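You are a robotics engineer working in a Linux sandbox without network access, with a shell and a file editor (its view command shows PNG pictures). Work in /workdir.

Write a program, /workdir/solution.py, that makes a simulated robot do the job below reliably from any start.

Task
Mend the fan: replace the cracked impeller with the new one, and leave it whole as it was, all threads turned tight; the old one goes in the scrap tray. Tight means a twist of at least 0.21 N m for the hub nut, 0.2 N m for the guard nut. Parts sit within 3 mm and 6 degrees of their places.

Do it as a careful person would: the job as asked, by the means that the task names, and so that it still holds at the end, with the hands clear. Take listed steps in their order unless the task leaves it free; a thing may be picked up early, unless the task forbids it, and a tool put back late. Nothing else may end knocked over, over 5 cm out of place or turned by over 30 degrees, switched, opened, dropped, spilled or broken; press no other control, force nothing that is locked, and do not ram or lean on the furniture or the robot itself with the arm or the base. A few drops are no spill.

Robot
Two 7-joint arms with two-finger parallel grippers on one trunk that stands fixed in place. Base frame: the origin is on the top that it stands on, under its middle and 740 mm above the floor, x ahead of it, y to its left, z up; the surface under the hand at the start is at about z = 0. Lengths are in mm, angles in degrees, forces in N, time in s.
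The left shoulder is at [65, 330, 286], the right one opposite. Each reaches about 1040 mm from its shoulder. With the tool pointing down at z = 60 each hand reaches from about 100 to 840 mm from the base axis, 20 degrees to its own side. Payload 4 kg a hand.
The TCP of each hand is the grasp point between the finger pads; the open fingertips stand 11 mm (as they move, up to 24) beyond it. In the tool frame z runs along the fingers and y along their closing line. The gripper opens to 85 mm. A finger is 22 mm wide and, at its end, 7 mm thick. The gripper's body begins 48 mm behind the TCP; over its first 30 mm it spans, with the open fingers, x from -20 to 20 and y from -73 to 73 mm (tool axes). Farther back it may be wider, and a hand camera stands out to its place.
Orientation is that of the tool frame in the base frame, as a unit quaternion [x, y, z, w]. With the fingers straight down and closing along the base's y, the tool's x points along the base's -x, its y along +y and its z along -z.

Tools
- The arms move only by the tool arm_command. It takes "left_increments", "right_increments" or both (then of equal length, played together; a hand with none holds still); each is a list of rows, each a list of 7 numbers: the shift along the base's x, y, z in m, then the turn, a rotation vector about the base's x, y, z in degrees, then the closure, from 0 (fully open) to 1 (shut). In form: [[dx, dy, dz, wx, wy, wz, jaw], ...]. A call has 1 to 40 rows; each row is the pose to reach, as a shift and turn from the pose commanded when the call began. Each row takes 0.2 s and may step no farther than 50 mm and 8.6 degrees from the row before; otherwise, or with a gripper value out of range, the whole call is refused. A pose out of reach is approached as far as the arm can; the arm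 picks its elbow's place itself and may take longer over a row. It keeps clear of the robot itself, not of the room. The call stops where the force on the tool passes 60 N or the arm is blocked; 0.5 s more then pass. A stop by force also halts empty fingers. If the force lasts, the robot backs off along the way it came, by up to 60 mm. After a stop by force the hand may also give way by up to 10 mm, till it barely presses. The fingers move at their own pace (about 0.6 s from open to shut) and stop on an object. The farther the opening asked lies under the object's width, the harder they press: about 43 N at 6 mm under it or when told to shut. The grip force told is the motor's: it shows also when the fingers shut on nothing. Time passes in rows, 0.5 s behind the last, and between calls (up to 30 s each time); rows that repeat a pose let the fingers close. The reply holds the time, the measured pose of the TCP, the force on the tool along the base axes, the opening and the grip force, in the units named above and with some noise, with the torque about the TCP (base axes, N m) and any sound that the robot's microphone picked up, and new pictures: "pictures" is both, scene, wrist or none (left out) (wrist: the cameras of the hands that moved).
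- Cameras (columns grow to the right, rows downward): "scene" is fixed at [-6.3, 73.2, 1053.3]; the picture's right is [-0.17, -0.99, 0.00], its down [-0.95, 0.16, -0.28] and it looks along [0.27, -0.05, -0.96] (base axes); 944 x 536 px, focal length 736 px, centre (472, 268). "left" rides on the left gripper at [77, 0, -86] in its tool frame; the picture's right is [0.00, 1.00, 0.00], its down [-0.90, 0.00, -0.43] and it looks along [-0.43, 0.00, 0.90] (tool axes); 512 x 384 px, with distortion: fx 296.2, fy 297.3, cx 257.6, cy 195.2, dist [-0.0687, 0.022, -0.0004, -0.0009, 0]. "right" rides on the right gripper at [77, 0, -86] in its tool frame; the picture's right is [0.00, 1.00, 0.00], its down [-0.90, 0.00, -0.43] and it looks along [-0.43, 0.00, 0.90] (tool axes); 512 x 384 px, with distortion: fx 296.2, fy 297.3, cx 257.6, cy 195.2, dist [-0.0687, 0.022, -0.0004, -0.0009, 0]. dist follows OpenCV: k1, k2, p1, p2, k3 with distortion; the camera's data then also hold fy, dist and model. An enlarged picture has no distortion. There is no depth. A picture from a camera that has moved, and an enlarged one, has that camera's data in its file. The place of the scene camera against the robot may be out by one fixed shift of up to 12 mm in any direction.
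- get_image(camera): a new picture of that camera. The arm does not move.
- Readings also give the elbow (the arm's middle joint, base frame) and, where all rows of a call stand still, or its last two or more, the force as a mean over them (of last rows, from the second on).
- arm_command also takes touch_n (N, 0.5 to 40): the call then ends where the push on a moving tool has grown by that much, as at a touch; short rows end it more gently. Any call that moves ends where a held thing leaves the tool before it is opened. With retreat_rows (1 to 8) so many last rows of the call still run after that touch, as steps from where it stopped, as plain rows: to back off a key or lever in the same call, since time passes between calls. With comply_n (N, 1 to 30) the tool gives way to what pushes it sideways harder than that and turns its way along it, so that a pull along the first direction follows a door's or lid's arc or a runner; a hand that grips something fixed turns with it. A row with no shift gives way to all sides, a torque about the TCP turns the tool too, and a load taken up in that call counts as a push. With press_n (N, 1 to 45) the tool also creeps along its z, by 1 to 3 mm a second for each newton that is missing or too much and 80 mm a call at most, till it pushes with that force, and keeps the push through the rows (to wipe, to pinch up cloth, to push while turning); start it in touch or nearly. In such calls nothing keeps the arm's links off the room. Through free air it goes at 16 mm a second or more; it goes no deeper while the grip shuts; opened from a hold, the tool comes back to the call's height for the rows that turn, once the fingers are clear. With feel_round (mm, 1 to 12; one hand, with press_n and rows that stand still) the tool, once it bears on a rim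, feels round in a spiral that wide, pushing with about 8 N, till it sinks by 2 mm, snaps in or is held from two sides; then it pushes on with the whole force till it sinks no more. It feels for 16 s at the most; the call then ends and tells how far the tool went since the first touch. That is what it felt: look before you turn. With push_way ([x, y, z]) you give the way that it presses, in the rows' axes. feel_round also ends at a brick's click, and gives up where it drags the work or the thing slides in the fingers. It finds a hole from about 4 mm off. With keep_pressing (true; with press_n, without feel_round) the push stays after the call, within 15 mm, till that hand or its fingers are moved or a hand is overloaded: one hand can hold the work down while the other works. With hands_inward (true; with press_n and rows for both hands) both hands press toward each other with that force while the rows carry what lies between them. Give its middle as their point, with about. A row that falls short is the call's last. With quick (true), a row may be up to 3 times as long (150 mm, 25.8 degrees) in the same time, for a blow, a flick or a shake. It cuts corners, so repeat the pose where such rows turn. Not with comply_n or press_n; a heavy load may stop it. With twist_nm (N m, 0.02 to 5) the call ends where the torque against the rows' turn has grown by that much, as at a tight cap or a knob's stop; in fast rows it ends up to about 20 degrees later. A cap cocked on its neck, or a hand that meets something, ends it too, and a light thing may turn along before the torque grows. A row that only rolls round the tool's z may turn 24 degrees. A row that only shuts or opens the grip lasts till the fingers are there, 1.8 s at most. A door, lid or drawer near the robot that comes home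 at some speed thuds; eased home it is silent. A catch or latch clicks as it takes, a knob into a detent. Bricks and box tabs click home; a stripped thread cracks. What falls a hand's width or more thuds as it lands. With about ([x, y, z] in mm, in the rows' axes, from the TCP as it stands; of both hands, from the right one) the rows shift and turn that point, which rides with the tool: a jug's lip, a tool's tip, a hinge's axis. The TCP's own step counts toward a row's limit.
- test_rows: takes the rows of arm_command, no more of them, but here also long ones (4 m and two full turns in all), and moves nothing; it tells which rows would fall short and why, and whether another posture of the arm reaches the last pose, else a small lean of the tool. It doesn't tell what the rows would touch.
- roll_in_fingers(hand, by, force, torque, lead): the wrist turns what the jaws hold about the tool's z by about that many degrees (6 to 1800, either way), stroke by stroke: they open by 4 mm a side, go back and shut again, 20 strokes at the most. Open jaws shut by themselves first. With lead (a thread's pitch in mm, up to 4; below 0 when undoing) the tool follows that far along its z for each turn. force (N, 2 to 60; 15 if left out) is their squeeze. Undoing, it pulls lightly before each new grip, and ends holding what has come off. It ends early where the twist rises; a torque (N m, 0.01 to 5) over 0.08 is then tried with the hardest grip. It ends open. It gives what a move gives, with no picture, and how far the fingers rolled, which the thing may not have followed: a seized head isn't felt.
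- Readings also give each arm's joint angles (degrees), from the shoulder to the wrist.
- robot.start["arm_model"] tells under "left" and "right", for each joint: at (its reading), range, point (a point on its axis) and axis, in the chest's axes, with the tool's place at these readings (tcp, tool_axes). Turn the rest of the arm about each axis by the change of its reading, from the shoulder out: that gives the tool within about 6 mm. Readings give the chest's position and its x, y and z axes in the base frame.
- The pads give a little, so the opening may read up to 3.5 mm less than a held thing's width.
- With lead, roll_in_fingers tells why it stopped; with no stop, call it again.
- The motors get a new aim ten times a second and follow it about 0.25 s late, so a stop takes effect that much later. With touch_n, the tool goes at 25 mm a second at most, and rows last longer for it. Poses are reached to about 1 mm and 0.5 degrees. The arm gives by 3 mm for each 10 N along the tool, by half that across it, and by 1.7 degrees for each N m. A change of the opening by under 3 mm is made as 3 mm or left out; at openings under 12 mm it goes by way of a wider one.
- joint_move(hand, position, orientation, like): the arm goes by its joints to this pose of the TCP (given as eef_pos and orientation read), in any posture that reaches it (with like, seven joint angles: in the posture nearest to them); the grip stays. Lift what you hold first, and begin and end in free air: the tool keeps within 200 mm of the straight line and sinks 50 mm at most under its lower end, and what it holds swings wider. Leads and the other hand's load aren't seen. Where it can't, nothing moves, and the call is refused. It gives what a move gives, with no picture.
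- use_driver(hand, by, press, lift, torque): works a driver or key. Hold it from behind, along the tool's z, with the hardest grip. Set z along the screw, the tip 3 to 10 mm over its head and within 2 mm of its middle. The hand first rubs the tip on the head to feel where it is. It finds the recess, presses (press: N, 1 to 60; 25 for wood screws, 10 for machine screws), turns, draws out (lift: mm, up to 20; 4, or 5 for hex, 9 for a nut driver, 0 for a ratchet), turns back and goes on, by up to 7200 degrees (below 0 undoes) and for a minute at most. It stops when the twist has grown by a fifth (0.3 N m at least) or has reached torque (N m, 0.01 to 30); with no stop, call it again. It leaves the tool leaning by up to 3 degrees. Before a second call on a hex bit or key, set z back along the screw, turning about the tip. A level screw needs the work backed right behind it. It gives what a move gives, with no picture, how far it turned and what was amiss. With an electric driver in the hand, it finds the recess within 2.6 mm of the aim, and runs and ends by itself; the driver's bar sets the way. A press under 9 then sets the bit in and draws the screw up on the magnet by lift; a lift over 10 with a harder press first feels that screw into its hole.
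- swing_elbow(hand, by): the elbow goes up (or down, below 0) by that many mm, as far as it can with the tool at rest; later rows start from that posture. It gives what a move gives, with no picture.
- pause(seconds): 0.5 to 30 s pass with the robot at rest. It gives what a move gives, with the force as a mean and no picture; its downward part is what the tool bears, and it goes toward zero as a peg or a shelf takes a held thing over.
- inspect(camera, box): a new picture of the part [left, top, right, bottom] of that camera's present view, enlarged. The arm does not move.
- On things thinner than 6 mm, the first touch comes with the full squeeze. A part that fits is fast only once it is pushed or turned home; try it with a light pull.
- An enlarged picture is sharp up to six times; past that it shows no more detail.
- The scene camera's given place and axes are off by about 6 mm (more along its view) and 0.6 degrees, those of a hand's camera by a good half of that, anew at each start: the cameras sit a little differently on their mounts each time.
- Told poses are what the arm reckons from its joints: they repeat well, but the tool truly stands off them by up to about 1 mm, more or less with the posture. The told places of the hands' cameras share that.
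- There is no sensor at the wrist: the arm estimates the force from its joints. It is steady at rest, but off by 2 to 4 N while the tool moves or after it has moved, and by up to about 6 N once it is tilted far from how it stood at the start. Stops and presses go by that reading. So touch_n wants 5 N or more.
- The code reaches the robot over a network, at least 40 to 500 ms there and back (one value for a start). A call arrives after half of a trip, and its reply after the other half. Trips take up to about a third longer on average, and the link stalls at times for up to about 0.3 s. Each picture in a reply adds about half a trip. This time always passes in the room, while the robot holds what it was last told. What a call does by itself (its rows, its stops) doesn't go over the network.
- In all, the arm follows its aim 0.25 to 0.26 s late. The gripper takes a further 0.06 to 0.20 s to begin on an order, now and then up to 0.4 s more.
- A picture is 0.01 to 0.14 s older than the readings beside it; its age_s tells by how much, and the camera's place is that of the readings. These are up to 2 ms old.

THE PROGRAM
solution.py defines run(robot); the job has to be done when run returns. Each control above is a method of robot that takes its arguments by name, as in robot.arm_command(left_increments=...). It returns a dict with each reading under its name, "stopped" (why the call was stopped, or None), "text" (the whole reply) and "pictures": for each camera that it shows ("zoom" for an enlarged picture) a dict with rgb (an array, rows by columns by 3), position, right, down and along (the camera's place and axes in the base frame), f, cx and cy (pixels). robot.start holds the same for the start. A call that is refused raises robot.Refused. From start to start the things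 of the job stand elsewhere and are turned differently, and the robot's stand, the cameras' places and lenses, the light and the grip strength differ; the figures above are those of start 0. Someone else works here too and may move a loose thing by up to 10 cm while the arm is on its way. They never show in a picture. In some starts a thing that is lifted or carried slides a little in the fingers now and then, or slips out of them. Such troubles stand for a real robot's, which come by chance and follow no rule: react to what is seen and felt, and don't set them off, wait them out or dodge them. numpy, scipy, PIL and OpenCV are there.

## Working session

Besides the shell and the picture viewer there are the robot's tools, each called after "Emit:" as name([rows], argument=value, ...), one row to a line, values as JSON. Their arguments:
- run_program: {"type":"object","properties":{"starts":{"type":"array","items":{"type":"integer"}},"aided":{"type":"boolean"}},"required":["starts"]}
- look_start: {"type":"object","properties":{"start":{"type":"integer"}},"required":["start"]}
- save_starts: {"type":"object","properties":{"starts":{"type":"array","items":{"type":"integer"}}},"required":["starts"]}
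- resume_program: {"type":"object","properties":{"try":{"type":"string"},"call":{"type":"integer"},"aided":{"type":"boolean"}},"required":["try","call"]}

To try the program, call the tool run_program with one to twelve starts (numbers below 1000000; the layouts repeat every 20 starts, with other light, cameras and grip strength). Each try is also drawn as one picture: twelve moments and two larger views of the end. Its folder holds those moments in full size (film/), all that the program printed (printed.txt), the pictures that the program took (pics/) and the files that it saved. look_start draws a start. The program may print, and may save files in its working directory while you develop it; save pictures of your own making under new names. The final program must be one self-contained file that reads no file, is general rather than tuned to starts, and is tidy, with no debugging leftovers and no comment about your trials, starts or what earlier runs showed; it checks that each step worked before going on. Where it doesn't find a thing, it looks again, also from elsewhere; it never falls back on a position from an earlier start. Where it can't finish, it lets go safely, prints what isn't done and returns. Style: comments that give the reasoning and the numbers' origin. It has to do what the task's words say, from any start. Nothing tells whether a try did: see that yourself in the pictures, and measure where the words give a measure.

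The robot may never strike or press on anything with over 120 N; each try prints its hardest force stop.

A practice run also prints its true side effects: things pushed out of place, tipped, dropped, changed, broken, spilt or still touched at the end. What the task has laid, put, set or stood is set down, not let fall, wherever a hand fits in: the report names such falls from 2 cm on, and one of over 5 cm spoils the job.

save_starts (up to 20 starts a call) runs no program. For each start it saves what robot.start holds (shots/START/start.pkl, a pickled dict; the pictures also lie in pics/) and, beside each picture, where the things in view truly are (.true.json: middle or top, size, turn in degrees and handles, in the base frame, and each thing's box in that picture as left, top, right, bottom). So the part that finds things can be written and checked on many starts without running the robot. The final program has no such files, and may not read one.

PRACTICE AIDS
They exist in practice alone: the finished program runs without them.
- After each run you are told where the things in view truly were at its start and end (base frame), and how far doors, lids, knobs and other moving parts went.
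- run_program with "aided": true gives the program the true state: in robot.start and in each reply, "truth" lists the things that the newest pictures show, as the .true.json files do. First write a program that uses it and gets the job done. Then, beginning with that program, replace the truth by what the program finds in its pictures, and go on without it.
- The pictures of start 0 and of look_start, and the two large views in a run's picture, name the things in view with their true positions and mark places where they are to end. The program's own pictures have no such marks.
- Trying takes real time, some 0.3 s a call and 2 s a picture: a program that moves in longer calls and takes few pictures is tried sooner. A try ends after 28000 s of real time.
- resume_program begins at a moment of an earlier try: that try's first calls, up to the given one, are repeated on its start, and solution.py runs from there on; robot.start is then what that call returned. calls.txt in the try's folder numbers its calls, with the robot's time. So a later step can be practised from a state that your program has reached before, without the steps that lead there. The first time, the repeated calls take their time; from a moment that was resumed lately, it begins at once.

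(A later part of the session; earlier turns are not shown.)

```bash
cd /workdir && ls -la . src dev && cat src/00_head.py src/10_parts.py src/20_camera.py
```

```text
.:
total 84
drwxr-xr-x 10 agent agent  4096 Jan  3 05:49 .
drwxr-xr-x 22 root  root   4096 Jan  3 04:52 ..
drwxr-xr-x  2 agent agent  4096 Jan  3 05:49 __pycache__
drwxr-xr-x  2 agent agent  4096 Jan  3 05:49 dev
drwxr-xr-x  2 agent agent  4096 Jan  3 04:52 pics
drwxr-xr-x 10 agent agent  4096 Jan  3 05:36 runs
drwxr-xr-x 22 agent agent  4096 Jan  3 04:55 shots
-rw-r--r--  1 agent agent 43738 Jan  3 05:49 solution.py
drwxr-xr-x  2 agent agent  4096 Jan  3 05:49 src
drwxr-xr-x  3 agent agent  4096 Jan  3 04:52 start0
drwxr-xr-x  2 agent agent  4096 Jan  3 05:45 tmp

dev:
total 76
drwxr-xr-x  2 agent agent 4096 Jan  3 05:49 .
drwxr-xr-x 10 agent agent 4096 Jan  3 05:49 ..
-rw-r--r--  1 agent agent 5259 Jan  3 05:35 base.py
-rwxr-xr-x  1 agent agent  110 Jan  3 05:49 build.sh
-rw-r--r--  1 agent agent  508 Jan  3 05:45 lib.py
-rw-r--r--  1 agent agent  826 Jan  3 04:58 mont.py
-rw-r--r--  1 agent agent  935 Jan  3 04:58 p1.py
-rw-r--r--  1 agent agent 1004 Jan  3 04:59 p2.py
-rw-r--r--  1 agent agent  791 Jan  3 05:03 p3.py
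-rw-r--r--  1 agent agent 1012 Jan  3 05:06 p4.py
-rw-r--r--  1 agent agent  669 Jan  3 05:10 p5.py
-rw-r--r--  1 agent agent 1068 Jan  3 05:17 p6.py
-rw-r--r--  1 agent agent 1172 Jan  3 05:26 p7.py
-rw-r--r--  1 agent agent 1044 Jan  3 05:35 p8.py
-rw-r--r--  1 agent agent 1798 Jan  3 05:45 t1.py
-rw-r--r--  1 agent agent 1396 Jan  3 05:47 t2.py
-rw-r--r--  1 agent agent  433 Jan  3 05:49 t3.py
-rw-r--r--  1 agent agent 3496 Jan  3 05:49 tail.py

src:
total 60
drwxr-xr-x  2 agent agent  4096 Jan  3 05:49 .
drwxr-xr-x 10 agent agent  4096 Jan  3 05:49 ..
-rw-r--r--  1 agent agent   755 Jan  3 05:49 00_head.py
-rw-r--r--  1 agent agent  3916 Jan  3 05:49 10_parts.py
-rw-r--r--  1 agent agent 12367 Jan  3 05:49 20_camera.py
-rw-r--r--  1 agent agent  9402 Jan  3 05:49 30_hand.py
-rw-r--r--  1 agent agent  5696 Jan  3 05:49 40_bench.py
-rw-r--r--  1 agent agent  8106 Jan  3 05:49 50_job.py
"""Swap the fan's cracked impeller for the new one.

The leaflet stacks the fan as: impeller, collar and hub nut on the shaft, then the guard and its two
nuts on the studs. One arm takes that stack down, lays the parts on bare bench, scraps the old
impeller and builds the stack up again; the other arm stands aside. Every loose thing is looked for
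anew just before it is gripped, since it may have been moved or have slipped.

Lengths are in mm and angles in degrees, in the base frame. Heights count from the bench top, on
which both the robot and the fan stand.
"""
from collections import namedtuple

import cv2
import numpy as np
from scipy import ndimage
from scipy.optimize import least_squares
from scipy.spatial.transform import Rotation as Rot

# ---------------------------------------------------------------- the fan's parts

def circle(radius, middle=0j, hole=False, count=72):
    """An outline: its points, and the normals that point out of the material, as complex numbers."""
    rays = np.exp(2j * np.pi * (np.arange(count) + 0.5) / count)
    return middle + radius * rays, -rays if hole else rays


def line(start, end, count=12):
    """A straight outline with the material on its left."""
    return np.linspace(start, end, count), np.full(count, -1j * (end - start) / abs(end - start))


def joined(*outlines):
    return tuple(np.concatenate(half) for half in zip(*outlines))


def turned(outline, *turns):
    return joined(*[[half * np.exp(1j * np.radians(turn)) for half in outline] for turn in turns])


def washer(radius, bore):
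    return joined(circle(radius), circle(bore, hole=True))


# All sizes below are measured on the parts, in close views of the hand camera or by touch.
# The guard: wire rings and six spokes, and two lugs with the holes for the studs.
STUD_RADIUS = 100.0
GUARD_RINGS = joined(*[washer(*radii) for radii in ((36.2, 32), (52.2, 48), (68.2, 64), (85.5, 78.5))])
GUARD_SPOKES = turned(joined(line(38 - 2j, 77 - 2j), line(77 + 2j, 38 + 2j)), *range(0, 360, 60))
GUARD_LUGS = turned(joined(line(88 - 14.5j, 109 - 14.5j, 30), line(114.5 - 9j, 114.5 + 9j, 20),
                           line(109 + 14.5j, 88 + 14.5j, 30)), 0, 180)
# An impeller: five blades, each between two radial edges 48 degrees apart.
BLADE_PITCH = 72
BLADE_EDGES = turned(joined(turned(line(30, 64), -24), turned(line(64, 30), 24)), *range(0, 360, BLADE_PITCH))

# outline: edges of the flat face that is looked for; face: its height over the part's foot;
# width: across the grip; tips: the fingertips' height over the foot in a grip, just clear of what
# lies under them; span: greatest radius; tint: ranges of log(red / green) and log(green / blue).
Kind = namedtuple("Kind", "outline face height width tips span tint")
GUARD_NUT = Kind(washer(12.1, 4.2), 16, 16, 26, 3.5, 13, ((-0.25, 0.25), (-0.35, 0.35)))
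HUB_NUT = Kind(washer(13.05, 4.2), 15, 15, 27.5, 3, 14, ((0.35, 9), (-0.5, 0.5)))
COLLAR = Kind(washer(13.1, 4.3), 10, 10, 27.5, 2, 14, ((-0.1, 0.5), (0.3, 9)))
OLD_IMPELLER = Kind(washer(18.1, 4.3), 28, 28, 37.5, 18.5, 76, ((-0.15, 0.35), (-0.1, 0.8)))
NEW_IMPELLER = OLD_IMPELLER._replace(tint=((-9, 0.05), (-9, -0.15)))
GUARD = Kind(joined(GUARD_RINGS, GUARD_SPOKES, GUARD_LUGS), 5, 22, 40, 8.5, 115, None)

# Heights of the parts' feet in the whole fan, and of the tips of the pins that they slide over.
IMPELLER_Z, COLLAR_Z, HUB_NUT_Z, SHAFT_TIP = 34.0, 62.0, 72.0, 86.0
GUARD_Z, GUARD_NUT_Z, STUD_TIP = 100.0, 105.0, 119.0
PLATE_Z, PLATE_HALF = 20.0, (115, 100)      # the base plate, along and across the line of the studs
SHROUD_RADIUS = 87
PITCH = 1.25                                # all three threads are right-handed M8
TRAY_HALF, TRAY_RIM, TRAY_FLOOR = 95, 28.0, 4.0
UP = np.array([0.0, 0.0, 1.0])


class Part:
    """A loose part. `foot` is the middle of its underside and `turn` its heading, as last known."""

    def __init__(self, name, kind, foot, turn=0.0):
        self.name, self.kind = name, kind
        self.foot, self.turn = np.array(foot, float), turn

    @property
    def face(self):
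        return self.foot + self.kind.face * UP


class Slipped(Exception):
    """The held part has left the fingers."""


class Stuck(Exception):
    """The job can't go on."""


def wrap(angle, period=360):
    return (angle + period / 2) % period - period / 2


def heading(vector):
    return float(np.degrees(np.arctan2(vector[1], vector[0])))


def direction(angle):
    return np.array([np.cos(np.radians(angle)), np.sin(np.radians(angle)), 0.0])


def at(xy, z):
    return np.array([xy[0], xy[1], z], float)


def apart(a, b):
    """Level distance."""
    return float(np.hypot(a[0] - b[0], a[1] - b[1]))


# ---------------------------------------------------------------- cameras

class View:
    """A picture with its camera's place. `mount` corrects the told place: a shift (mm) and a
    turn (degrees), both in the camera's own axes."""

    def __init__(self, picture, mount=np.zeros(6)):
        self.picture = picture
        self.rgb = np.ascontiguousarray(picture["rgb"], dtype=np.uint8)
        told = Rot.from_matrix(np.column_stack([picture[k] for k in ("right", "down", "along")]))
        self.origin = np.asarray(picture["position"], float) + told.apply(mount[:3])
        self.axes = (told * Rot.from_rotvec(mount[3:], degrees=True)).as_matrix()
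        self.focal = np.array([picture["f"], picture.get("fy", picture["f"])], float)
        self.centre = np.array([picture["cx"], picture["cy"]], float)
        self.dist = np.asarray(picture.get("dist", np.zeros(5)), float)
        self.size = np.array(self.rgb.shape[1::-1])

    def project(self, points):
        """Pixels of points; those behind or far beside the camera land outside the picture."""
        q = (np.asarray(points, float) - self.origin) @ self.axes
        depth = np.maximum(q[..., 2], 1e-3)
        x, y = q[..., 0] / depth, q[..., 1] / depth
        r2 = x * x + y * y
        k1, k2, p1, p2, k3 = self.dist
        s2 = np.minimum(r2, 2.0)
        gain = 1 + s2 * (k1 + s2 * (k2 + s2 * k3))
        bent = np.stack([x * gain + 2 * p1 * x * y + p2 * (r2 + 2 * x * x),
                         y * gain + p1 * (r2 + 2 * y * y) + 2 * p2 * x * y], -1)
        return np.where((r2 < 2.0)[..., None], bent * self.focal + self.centre, -1e4)

    def sees(self, points, border=0):
        px = self.project(points)
        return ((px >= border) & (px <= self.size - 1 - border)).all(-1)

    def sample(self, points, image=None):
        """The picture's values at a 2-D array of points."""
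        px = self.project(points).astype(np.float32)
        return cv2.remap(self.rgb if image is None else image, px[..., 0], px[..., 1],
                         cv2.INTER_LINEAR, borderMode=cv2.BORDER_REPLICATE)

    def pixel_size(self, point):
        """How many mm a pixel covers at that point."""
        return max(float((np.asarray(point) - self.origin) @ self.axes[:, 2]), 1.0) / self.focal[0]

    def tones(self, point, blur):
        """The picture blurred by `blur` mm at that point, on a log scale, so that an edge counts
        the same in shadow as in light."""
        sigma = max(blur / self.pixel_size(point), 0.6)
        return np.log(cv2.GaussianBlur(self.rgb.astype(np.float32), (0, 0), sigma) + 25)

    def at_height(self, point, z):
        """The point at height z on the same line of sight."""
        ray = np.asarray(point, float) - self.origin
        return self.origin + ray * (z - self.origin[2]) / ray[2]


class Patch:
    """A level square of points, `step` mm apart: columns run along x, rows along y."""

    def __init__(self, middle, half, step):
        n = int(round(half / step))
        offsets = np.arange(-n, n + 1) * step
        x, y = np.meshgrid(middle[0] + offsets, middle[1] + offsets)
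        self.middle, self.step = np.array(middle, float), step
        self.points = np.stack([x, y, np.full_like(x, middle[2], dtype=float)], -1)

    def distance(self, xy):
        return np.hypot(self.points[..., 0] - xy[0], self.points[..., 1] - xy[1])

    def box(self, xy, turn, half_along, half_across):
        """The cells inside a turned rectangle."""
        offset = self.points - at(xy, 0)
        return (np.abs(offset @ direction(turn)) <= half_along) & (np.abs(offset @ direction(turn + 90)) <= half_across)

    def peak(self, score):
        cell = np.unravel_index(np.argmax(score), score.shape)
        return self.points[cell].copy(), float(score[cell])

    def read(self, values, xy, outside):
        """Values of the cells under the given places."""
        cell = np.rint((np.asarray(xy)[..., :2] - self.points[0, 0, :2]) / self.step).astype(int)
        inside = ((cell >= 0) & (cell < len(values))).all(-1)
        cell = np.clip(cell, 0, len(values) - 1)
        return np.where(inside, values[cell[..., 1], cell[..., 0]], outside)


# ---------------------------------------------------------------- finding outlines

def edge_field(view, patch, floor=0.012):
    """Edge directions on a patch as complex numbers of twice the angle: near 1 in size at any clear
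    edge, whatever its colours, and near 0 where the change per cell is under `floor`."""
    image = view.sample(patch.points, view.tones(patch.middle, 0.8 * patch.step))
    slope = (cv2.Sobel(image, cv2.CV_32F, 1, 0) + 1j * cv2.Sobel(image, cv2.CV_32F, 0, 1)) / 8
    field = (slope ** 2).sum(-1) / ((np.abs(slope) ** 2).sum(-1) + floor ** 2)
    return field * view.sees(patch.points, 2)


def outline_score(field, step, outline):
    """How well the edges follow the outline if its middle is at each cell: 1 at best, 0 by chance."""
    points, normals = outline
    n = int(np.abs(points).max() / step) + 2
    kernel = np.zeros((2 * n + 1, 2 * n + 1), np.complex64)
    cells = (np.rint(points.imag / step).astype(int) + n, np.rint(points.real / step).astype(int) + n)
    np.add.at(kernel, cells, normals ** 2 / len(points))
    return sum(cv2.filter2D(np.ascontiguousarray(f, np.float32), -1, np.ascontiguousarray(k),
                            borderType=cv2.BORDER_CONSTANT)
               for f, k in ((field.real, kernel.real), (field.imag, kernel.imag)))


Fit = namedtuple("Fit", "middle turn scale share")


def fit_outline(view, outline, middle, turn=0.0, reach=1.0):
    """Slide, turn and scale a level outline onto the sharpest edges within `reach` mm of it.
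    `share` is the part of the outline that ends up on an edge."""
    fine = max(0.12, 0.5 * view.pixel_size(middle))
    tones = view.tones(middle, fine)
    place, scale = complex(middle[0], middle[1]), 1.0
    for span in (max(reach, 4 * fine), max(0.6 * reach, 4 * fine), 4 * fine):
        arms, normals = turned(outline, turn)
        across = np.linspace(-span, span, 41)
        probe = (place + scale * arms)[:, None] + normals[:, None] * across
        probe = np.stack([probe.real, probe.imag, np.full(probe.shape, middle[2], float)], -1)
        slope = ndimage.gaussian_filter1d(view.sample(probe, tones), 0.7 * fine / (across[1] - across[0]),
                                          axis=1, order=1, mode="nearest")
        slope = np.linalg.norm(slope, axis=-1) * fine / (across[1] - across[0])
        best = slope.argmax(1)
        offset = across[best]
        trust = np.minimum(slope.max(1) / 0.012, 1) * view.sees(probe[:, 20], 2)
        effect = np.column_stack([normals.real, normals.imag, (arms / normals).real, (1j * arms / normals).real])
        change = np.zeros(4)
        for spread in np.geomspace(span, fine, 6):
            weight = trust / (1 + ((offset - effect @ change) / spread) ** 2) ** 2
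            change = np.linalg.solve(effect.T * weight @ effect + 1e-3 * np.eye(4), effect.T * weight @ offset)
        place += complex(change[0], change[1])
        scale += change[2]
        turn += np.degrees(change[3])
    share = float(np.mean(trust * (np.abs(offset - effect @ change) < 1.5 * fine)))
    return Fit(np.array([place.real, place.imag, middle[2]]), turn, scale, share)


def best_turn(view, outline, middle, period, blur):
    """The heading at which an outline with a known middle fits best."""
    patch = Patch(middle, np.abs(outline[0]).max() + 3, 1.0)
    field = edge_field(view, patch, floor=0.05)
    scores = []
    for turn in range(period):
        points, normals = turned(outline, turn)
        under = patch.read(field, middle[:2] + np.column_stack([points.real, points.imag]), 0)
        scores.append((under / normals ** 2).real.mean())
    return float(np.argmax(ndimage.gaussian_filter1d(scores, blur, mode="wrap")))


def tints(view, patch):
    """log(red / green) and log(green / blue) on a patch: colour apart from brightness."""
    tones = view.sample(patch.points, view.tones(patch.middle, 0.4 * patch.step))
    return tones[..., 0] - tones[..., 1], tones[..., 1] - tones[..., 2]


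def local_mean(values, mask):
    kernel = mask.astype(np.float32)
    return cv2.filter2D(values.astype(np.float32), -1, kernel / kernel.sum(), borderType=cv2.BORDER_CONSTANT)


# ---------------------------------------------------------------- finding things

def find_round(view, kind, near, within):
    """Fits of a round part's top face within that distance of `near` and at its height, best first."""
    radii = np.abs(kind.outline[0])
    step = float(np.clip(0.8 * view.pixel_size(near), 0.3, 1.0))
    patch = Patch(near, within + radii.max() + 3, step)
    score = outline_score(edge_field(view, patch), step, kind.outline) * (patch.distance(near) < within)
    reach = Patch(np.zeros(3), radii.max(), step).distance((0, 0))
    face = (reach > radii.min() + 1) & (reach < radii.max() - 1)
    for tint, (low, high) in zip(tints(view, patch), kind.tint):
        tint = local_mean(tint, face)
        score *= (tint > low) & (tint < high)
    fits = []
    for _ in range(4):
        middle, best = patch.peak(score)
        if best < 0.45:
            break
        score *= patch.distance(middle) > radii.max()
        fit = fit_outline(view, kind.outline, middle)
        if fit.share > 0.5 and abs(fit.scale - 1) < 0.08:
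            fits.append(fit)
    return fits


def find_guard(view, near, within):
    """Fits of the guard's top face: its rings give the middle, its lugs the heading."""
    step = float(np.clip(view.pixel_size(near), 1.0, 1.5))
    patch = Patch(near, within + SHROUD_RADIUS, step)
    score = outline_score(edge_field(view, patch, floor=0.03), step, GUARD_RINGS)
    middle, best = patch.peak(score * (patch.distance(near) < within))
    if best < 0.3:
        return []
    fit = Fit(middle, best_turn(view, joined(GUARD_SPOKES, GUARD_LUGS), middle, 180, 1), 1, 0)
    for reach in (2.5, 1.0):
        # The guard is black all over, so where a side faces the camera, the edge that shows is the
        # lower one, and it appears nearer to the camera than the upper one.
        points, normals = GUARD.outline
        eye = complex(*(view.origin - fit.middle)[:2]) * np.exp(-1j * np.radians(fit.turn))
        shift = (eye - points) * GUARD.face / (view.origin[2] - near[2] + GUARD.face)
        shown = points + shift * ((shift / normals).real > 0)
        fit = fit_outline(view, (shown, normals), fit.middle, fit.turn, reach)
    return [fit] if fit.share > 0.3 and abs(fit.scale - 1) < 0.06 else []


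def find(view, kind, near, within):
    return find_guard(view, near, within) if kind is GUARD else find_round(view, kind, near, within)


def blade_turn(view, foot):
    """The heading of an impeller's blades, whose mean height over its foot is 9 mm."""
    return best_turn(view, BLADE_EDGES, foot + 9 * UP, BLADE_PITCH, 3)


def spot_new_impeller(view, near, within):
    """The new impeller from afar, as a blue disc with no blue round it: (score, foot)."""
    patch = Patch(at(near, 9), within + 110, 3.0)
    red, yellow = tints(view, patch)
    blue = (red < -0.12) & (red + yellow < -0.5) & view.sees(patch.points)
    reach = Patch(np.zeros(3), 110, patch.step).distance((0, 0))
    score = local_mean(blue, reach < NEW_IMPELLER.span) - 3 * local_mean(blue, (reach > 82) & (reach < 110))
    middle, best = patch.peak(score * (patch.distance(near) < within))
    return best, at(middle, 0)


def spot_tray(view, near, within):
    """The tray, as a red square with no red round it: (score, middle, heading). The score is the share
    of the square that shows red, so a part of it may be hidden."""
    patch = Patch(at(near, TRAY_RIM), within + 170, 3.0)
    red, yellow = tints(view, patch)
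    red = (red > 0.45) & (yellow < 0.45 * red) & view.sees(patch.points)
    stencil = Patch(np.zeros(3), 170, patch.step)
    found = []
    for turn in range(0, 90, 3):
        inside, around = (stencil.box((0, 0), turn, half, half) for half in (TRAY_HALF + 2, TRAY_HALF + 25))
        score = local_mean(red, inside) - local_mean(red, around & ~inside)
        middle, best = patch.peak(cv2.GaussianBlur(score, (0, 0), 1) * (patch.distance(near) < within))
        found.append((best, at(middle, TRAY_FLOOR), turn))
    return max(found, key=lambda item: item[0])
```

```bash
cd /workdir && cat src/30_hand.py src/40_bench.py
```

```text
# ---------------------------------------------------------------- the arm

# From the arm's model: shoulder to elbow, elbow to wrist, wrist to TCP.
UPPER_ARM, FOREARM, HAND_LENGTH = 420.8, 314.4, 309.5
# The wrist can be 243 to 735 mm from the shoulder; these limits keep the elbow off its ends.
WRIST_RANGE = (268, 715)
CAMERA_TILT = 25.5      # the tool's tilt at which its camera looks straight down
HAND_RADIUS = 110       # the camera's corner is the hand's farthest point from the tool's axis
FULL_OPENING = 85.0


def attitude(yaw, tilt):
    """Fingers down, turned by `yaw`; with a tilt above 0 they lean toward the camera's side."""
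    return Rot.from_euler("ZY", [yaw, tilt + 180], degrees=True)


def tip_reach(opening):
    """How far the fingertips stand beyond the TCP. They swing on 57 mm links: 10 mm open, 23.7 shut."""
    return float(np.sqrt(57.15 ** 2 - (opening / 2 - 4.9) ** 2) - 33.2)


class Hand:
    """One arm. Its heading is often given as `twist`, the yaw against the arm's own plane: at 0 the
    camera is on the side away from the arm's base and the last joint in the middle of its range."""

    def __init__(self, robot, side):
        self.robot, self.side, self.reply = robot, side, robot.start
        model = robot.start["arm_model"][side]
        self.shoulder = np.array(robot.start["chest position"]) + at(model["point"][0], model["point"][1][2])
        self.mirror = float(np.sign(model["axis"][0][2]))       # the left arm's joints count the other way
        self.opening = FULL_OPENING
        self.mount = np.zeros(6)
        self.take_readings_as_aim()
        view = View(robot.start["pictures"][side])
        self.camera_place = self.rotation.inv().apply(view.origin - self.position)
        self.camera_axes = self.rotation.inv().as_matrix() @ view.axes
        self.lens = view

    def read(self, name):
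        return self.reply[f"{self.side}_{name}"]

    @property
    def position(self):
        return np.array(self.read("eef_pos"), float)

    @property
    def rotation(self):
        return Rot.from_quat(self.read("orientation"))

    def take_readings_as_aim(self):
        self.aim, self.aim_rotation = self.position, self.rotation
        self.yaw = heading(self.rotation.apply([0, 1, 0])) - 90
        self.tilt = float(np.degrees(np.arcsin(self.rotation.apply([1, 0, 0])[2])))

    # ---- reach

    def yaw_for(self, place, twist):
        return heading(place - self.shoulder) - 180 + twist

    def twist_for(self, place, yaw):
        return wrap(yaw - self.yaw_for(place, 0))

    @property
    def twist(self):
        return self.twist_for(self.aim, self.yaw)

    def wrist(self, place, yaw, tilt):
        """The wrist's place, counted from the shoulder."""
        return place - attitude(yaw, tilt).apply([0, 0, HAND_LENGTH]) - self.shoulder

    def reaches(self, place, twist=0.0, tilt=0.0):
        return WRIST_RANGE[0] <= np.linalg.norm(self.wrist(place, self.yaw_for(place, twist), tilt)) <= WRIST_RANGE[1]

    def least_tilt(self, place):
        """The least tilt, at twist 0, that brings a place too near or too far into reach; else None."""
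        return next((tilt for tilt in sorted(range(-32, 33), key=abs) if self.reaches(place, 0, tilt)), None)

    # ---- moving

    def play(self, shifts, turns, **options):
        """Send rows. Returns whether they ran to their end."""
        jaw = 1 - self.opening / FULL_OPENING
        rows = [[float(value) for value in (*(shift / 1000), *turn, jaw)] for shift, turn in zip(shifts, turns)]
        self.reply = self.robot.arm_command(**{f"{self.side}_increments": rows}, **options)
        if self.reply["stopped"]:
            yaw, tilt = self.yaw, self.tilt
            self.take_readings_as_aim()
            if np.linalg.norm(turns[-1]) < 1:
                self.yaw, self.tilt = yaw, tilt
        else:
            self.aim = self.aim + shifts[-1]
            self.aim_rotation = Rot.from_rotvec(turns[-1], degrees=True) * self.aim_rotation
        return not self.reply["stopped"]

    def follow(self, poses, **options):
        """Go through (place, yaw, tilt) poses, a row each. 20 rows a call keep its turn under 180 degrees."""
        for first in range(0, len(poses), 20):
            batch = poses[first:first + 20]
            turns = [(attitude(*pose[1:]) * self.aim_rotation.inv()).as_rotvec(degrees=True) for pose in batch]
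            if not self.play([pose[0] - self.aim for pose in batch], turns, **options):
                return False
            self.yaw, self.tilt = batch[-1][1:]
        return True

    def move(self, place, step=25, **options):
        """Straight to a place, keeping the attitude."""
        count = int(np.linalg.norm(place - self.aim) / step) + 1
        return self.follow([(p, self.yaw, self.tilt) for p in np.linspace(self.aim, place, count + 1)[1:]], **options)

    def glide(self, corners, twist, tilt):
        """Along straight stretches through `corners`, with twist and tilt changing evenly on the way."""
        corners = np.array([self.aim, *corners])
        way = np.cumsum([0, *np.linalg.norm(np.diff(corners, axis=0), axis=1) + 1e-3])
        count = int(way[-1] / 35) + 1
        while True:
            shares = np.linspace(0, 1, count + 1)
            places = np.column_stack([np.interp(shares * way[-1], way, axis) for axis in corners.T])
            yaws = [self.yaw_for(p, t) for p, t in zip(places, self.twist + shares * (twist - self.twist))]
            tilts = self.tilt + shares * (tilt - self.tilt)
            if np.hypot(wrap(np.diff(yaws)), np.diff(tilts)).max() < 7.5:       # a row may turn 8.6 degrees
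                return self.follow(list(zip(places, yaws, tilts))[1:])
            count += 1

    def swing(self, place, twist, tilt):
        """To a pose by the joints, ending with the elbow straight up. That keeps the elbow away from
        the walls, and the same posture gives the same error of the told pose at each visit."""
        yaw = self.yaw_for(place, twist)
        wrist = self.wrist(place, yaw, tilt)
        length = np.linalg.norm(wrist)
        elbow = np.arccos(np.clip((length ** 2 - UPPER_ARM ** 2 - FOREARM ** 2) / (2 * UPPER_ARM * FOREARM), -1, 1))
        lean = np.degrees(np.arccos(wrist[2] / length) - np.arcsin(FOREARM * np.sin(elbow) / length))
        posture = [self.mirror * heading(wrist), lean, 0, np.degrees(elbow), 0,
                   180 - lean - np.degrees(elbow), self.mirror * twist]
        try:
            self.reply = self.robot.joint_move(hand=self.side, position=place.tolist(), like=[float(q) for q in posture],
                                               orientation=attitude(yaw, tilt).as_quat().tolist())
        except self.robot.Refused:
            return False
        self.take_readings_as_aim()
        if not self.reply["stopped"]:
            self.aim, self.aim_rotation, self.yaw, self.tilt = place, attitude(yaw, tilt), yaw, tilt
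        return not self.reply["stopped"]

    def settle(self, place):
        """Go to a place close by and work off what is left, as poses are reached only to about 1 mm."""
        for _ in range(3):
            self.aim, self.aim_rotation = self.position, self.rotation
            self.move(place)
            if np.linalg.norm(self.position - place) < 0.35:
                break

    def lower(self, z, force=6):
        """Straight down to z or until something bears the tool. Returns the height reached."""
        goal = at(self.aim, z)
        for _ in range(6):
            if self.move(goal, step=4, touch_n=force):
                break
            # The force is only an estimate, so a touch counts when 2 mm more of aim (7 N) move nothing.
            touched = self.position[2]
            self.move(at(goal, touched - 2))
            if touched - self.position[2] < 0.8:
                touched = self.position[2]
                self.move(at(goal, touched - 0.5))
                return touched
        return self.position[2]

    def roll(self, angle, rise=0.0, **options):
        """Turn about the upright tool. The last joint makes 14 degrees a row; more would swing the elbow."""
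        shares = np.linspace(0, 1, int(abs(angle) / 14) + 2)[1:, None]
        yaw, tilt, place = self.yaw, self.tilt, self.aim
        if self.play(shares * rise * UP, shares * angle * UP, **options):
            self.yaw = yaw + angle
            return True
        self.tilt = tilt
        return False

    def set_opening(self, opening):
        """Returns the width reached."""
        self.opening = float(opening)
        self.play([np.zeros(3)], [np.zeros(3)])
        return self.read("width")

    # ---- looking

    def look(self):
        return View(self.robot.get_image(camera=self.side)["pictures"][self.side], self.mount)

    def look_closely(self, point, half):
        """An enlarged picture of what lies within `half` mm of a point."""
        q = (self.rotation.inv().apply(point - self.position) - self.camera_place) @ self.camera_axes
        middle = q[:2] / q[2] * self.lens.focal + self.lens.centre
        size = np.minimum(half / q[2] * self.lens.focal * [4 / 3, 1], self.lens.size / 2 - 1)
        middle = np.clip(middle, size, self.lens.size - 1 - size)
        box = [int(value) for value in (*(middle - size), *(middle + size))]
        return View(self.robot.inspect(camera=self.side, box=box)["pictures"]["zoom"], self.mount)


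# ---------------------------------------------------------------- the bench

TALL = 280      # whatever is neither bare bench nor a known thing counts as tall as the standing leaflet


class Bench:
    """A height map round the fan: where parts can be laid down, and where the hand can pass."""

    def __init__(self, fan, fan_turn, hand):
        self.fan, self.fan_turn, self.hand = at(fan, 0), fan_turn, hand
        self.patch = Patch(self.fan, 700, 5.0)
        self.bare = np.zeros(self.patch.points.shape[:2], bool)
        self.tray, self.tray_turn = None, 0.0
        self.parts = []
        self.room = None

    def note_bare(self, view):
        """Mark what has the bench's colour, which is the commonest one round the fan."""
        patch = self.patch
        px = view.project(patch.points)
        # The open fingers fill the picture's lower corners.
        seen = view.sees(patch.points, 3) & ((px[..., 1] < 235) | (np.abs(px[..., 0] - view.centre[0]) < 90))
        red, yellow = tints(view, patch)
        sample = seen & (patch.distance(self.fan) < 500) & (yellow > 0.1)
        if sample.any():
            usual = np.median(yellow[sample])
            self.bare |= (seen & (np.abs(red - np.median(red[sample])) < 0.2)
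                          & (yellow > 0.4 * usual) & (yellow < usual + 0.35))

    def known_heights(self, without=None):
        patch = self.patch
        heights = np.zeros(self.bare.shape)
        # The plate's screw tabs and its cable stand out by 25 mm.
        heights[patch.box(self.fan, self.fan_turn, PLATE_HALF[0] + 25, PLATE_HALF[1] + 25)] = 1
        heights[patch.box(self.fan, self.fan_turn, *PLATE_HALF)] = PLATE_Z
        heights[patch.box(self.tray, self.tray_turn, TRAY_HALF, TRAY_HALF)] = TRAY_RIM
        heights[patch.box(self.tray, self.tray_turn, TRAY_HALF - 6, TRAY_HALF - 6)] = TRAY_FLOOR
        heights[patch.distance(self.fan) < SHROUD_RADIUS] = GUARD_Z
        heights[patch.box(self.fan, self.fan_turn, GUARD.span, 15)] = STUD_TIP
        for part in self.parts:
            if part is not without:
                under = patch.distance(part.foot) < part.kind.span
                heights[under] = np.maximum(heights[under], part.foot[2] + part.kind.height)
        return heights

    def distance_from(self, cells):
        return ndimage.distance_transform_edt(~cells) * self.patch.step

    def close_survey(self):
        """`room` is each cell's distance from the nearest unknown thing. Fringes of known things and
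        specks under 20 mm (grain, stains) don't count."""
        unknown = ~self.bare & (self.distance_from(self.known_heights() > 0) > 15)
        self.room = self.distance_from(ndimage.binary_opening(unknown, np.ones((4, 4))))

    def free_spot(self, part, near):
        """The place closest to `near` where the upright hand can lay the part down and take it again."""
        patch, heights = self.patch, self.known_heights(without=part)
        reach = patch.distance(self.hand.shoulder)
        lacks = [max(part.kind.span + 15, HAND_RADIUS - 20) - self.room,
                 HAND_RADIUS - 20 - self.distance_from(heights > 50),
                 max(part.kind.span + 15, 45) - self.distance_from(heights > 0)]   # 45: the open fingers
        cost = patch.distance(near) + 30 * sum(np.maximum(lack, 0) for lack in lacks)
        cost[(reach < WRIST_RANGE[0] + 10) | (reach > WRIST_RANGE[1] - 50)] = np.inf
        spot = patch.peak(-cost)[0]
        if max(patch.read(lack, spot, 0) for lack in lacks) > 15:
            raise Stuck(f"there is no room on the bench for the {part.name}")
        return spot

    def route(self, start, end, radius):
        """The shortest way with one corner that keeps `radius` from unknown things and stays out of
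        the ring round the arm's base, or as much of both as its two ends allow."""
        corners = np.vstack([[(start + end) / 2], self.patch.points[::4, ::4].reshape(-1, 3)])[:, None, :2]
        shares = np.linspace(0, 1, 20)[:, None]
        ways = np.concatenate([start[:2] + shares * (corners - start[:2]), corners + shares * (end[:2] - corners)], 1)
        cost = np.linalg.norm(np.diff(ways, axis=1), axis=-1).sum(1)
        for lack in (radius - self.patch.read(self.room, ways, 0),
                     WRIST_RANGE[0] - np.linalg.norm(ways - self.hand.shoulder[:2], axis=-1)):
            cost += 30 * np.maximum(lack.max(1) - max(0, lack[0, 0], lack[0, -1]), 0)
        return ways[np.argmin(np.round(cost))]

    def highest_along(self, way, radius, without):
        near = np.any([self.patch.distance(point) < radius for point in way], axis=0)
        return self.known_heights(without)[near].max(initial=0)

    def best_twist(self, part, place, opening, twists, tilt=0.0):
        """Of these twists, the first that keeps the hand at `place` clearest of its surroundings."""
        heights = np.where(self.room > 0, self.known_heights(without=part), TALL)
        heights = ndimage.maximum_filter(heights, 3)
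        tips = tip_reach(opening)
        # Corners of the fingertips, the fingers' links, the gripper's body and the camera, in tool axes.
        shell = [(sx * x, sy * y, z) for sx in (-1, 0, 1) for sy in (-1, 1) for x, y, z in
                 ((11, opening / 2, tips), (11, opening / 2 + 8, tips), (14, opening / 2 + 22, -10),
                  (20, 55, -35), (20, 73, -48), (42, 20, -78))]
        shell += [(x, y, -72) for x in (60, 85, 108) for y in (-24, 0, 24)]

        def hits(twist):
            points = place + attitude(self.hand.yaw_for(place, twist), tilt).apply(shell)
            return int(np.sum(points[:, 2] < self.patch.read(heights, points, 0)))

        return min(twists, key=hits)
```

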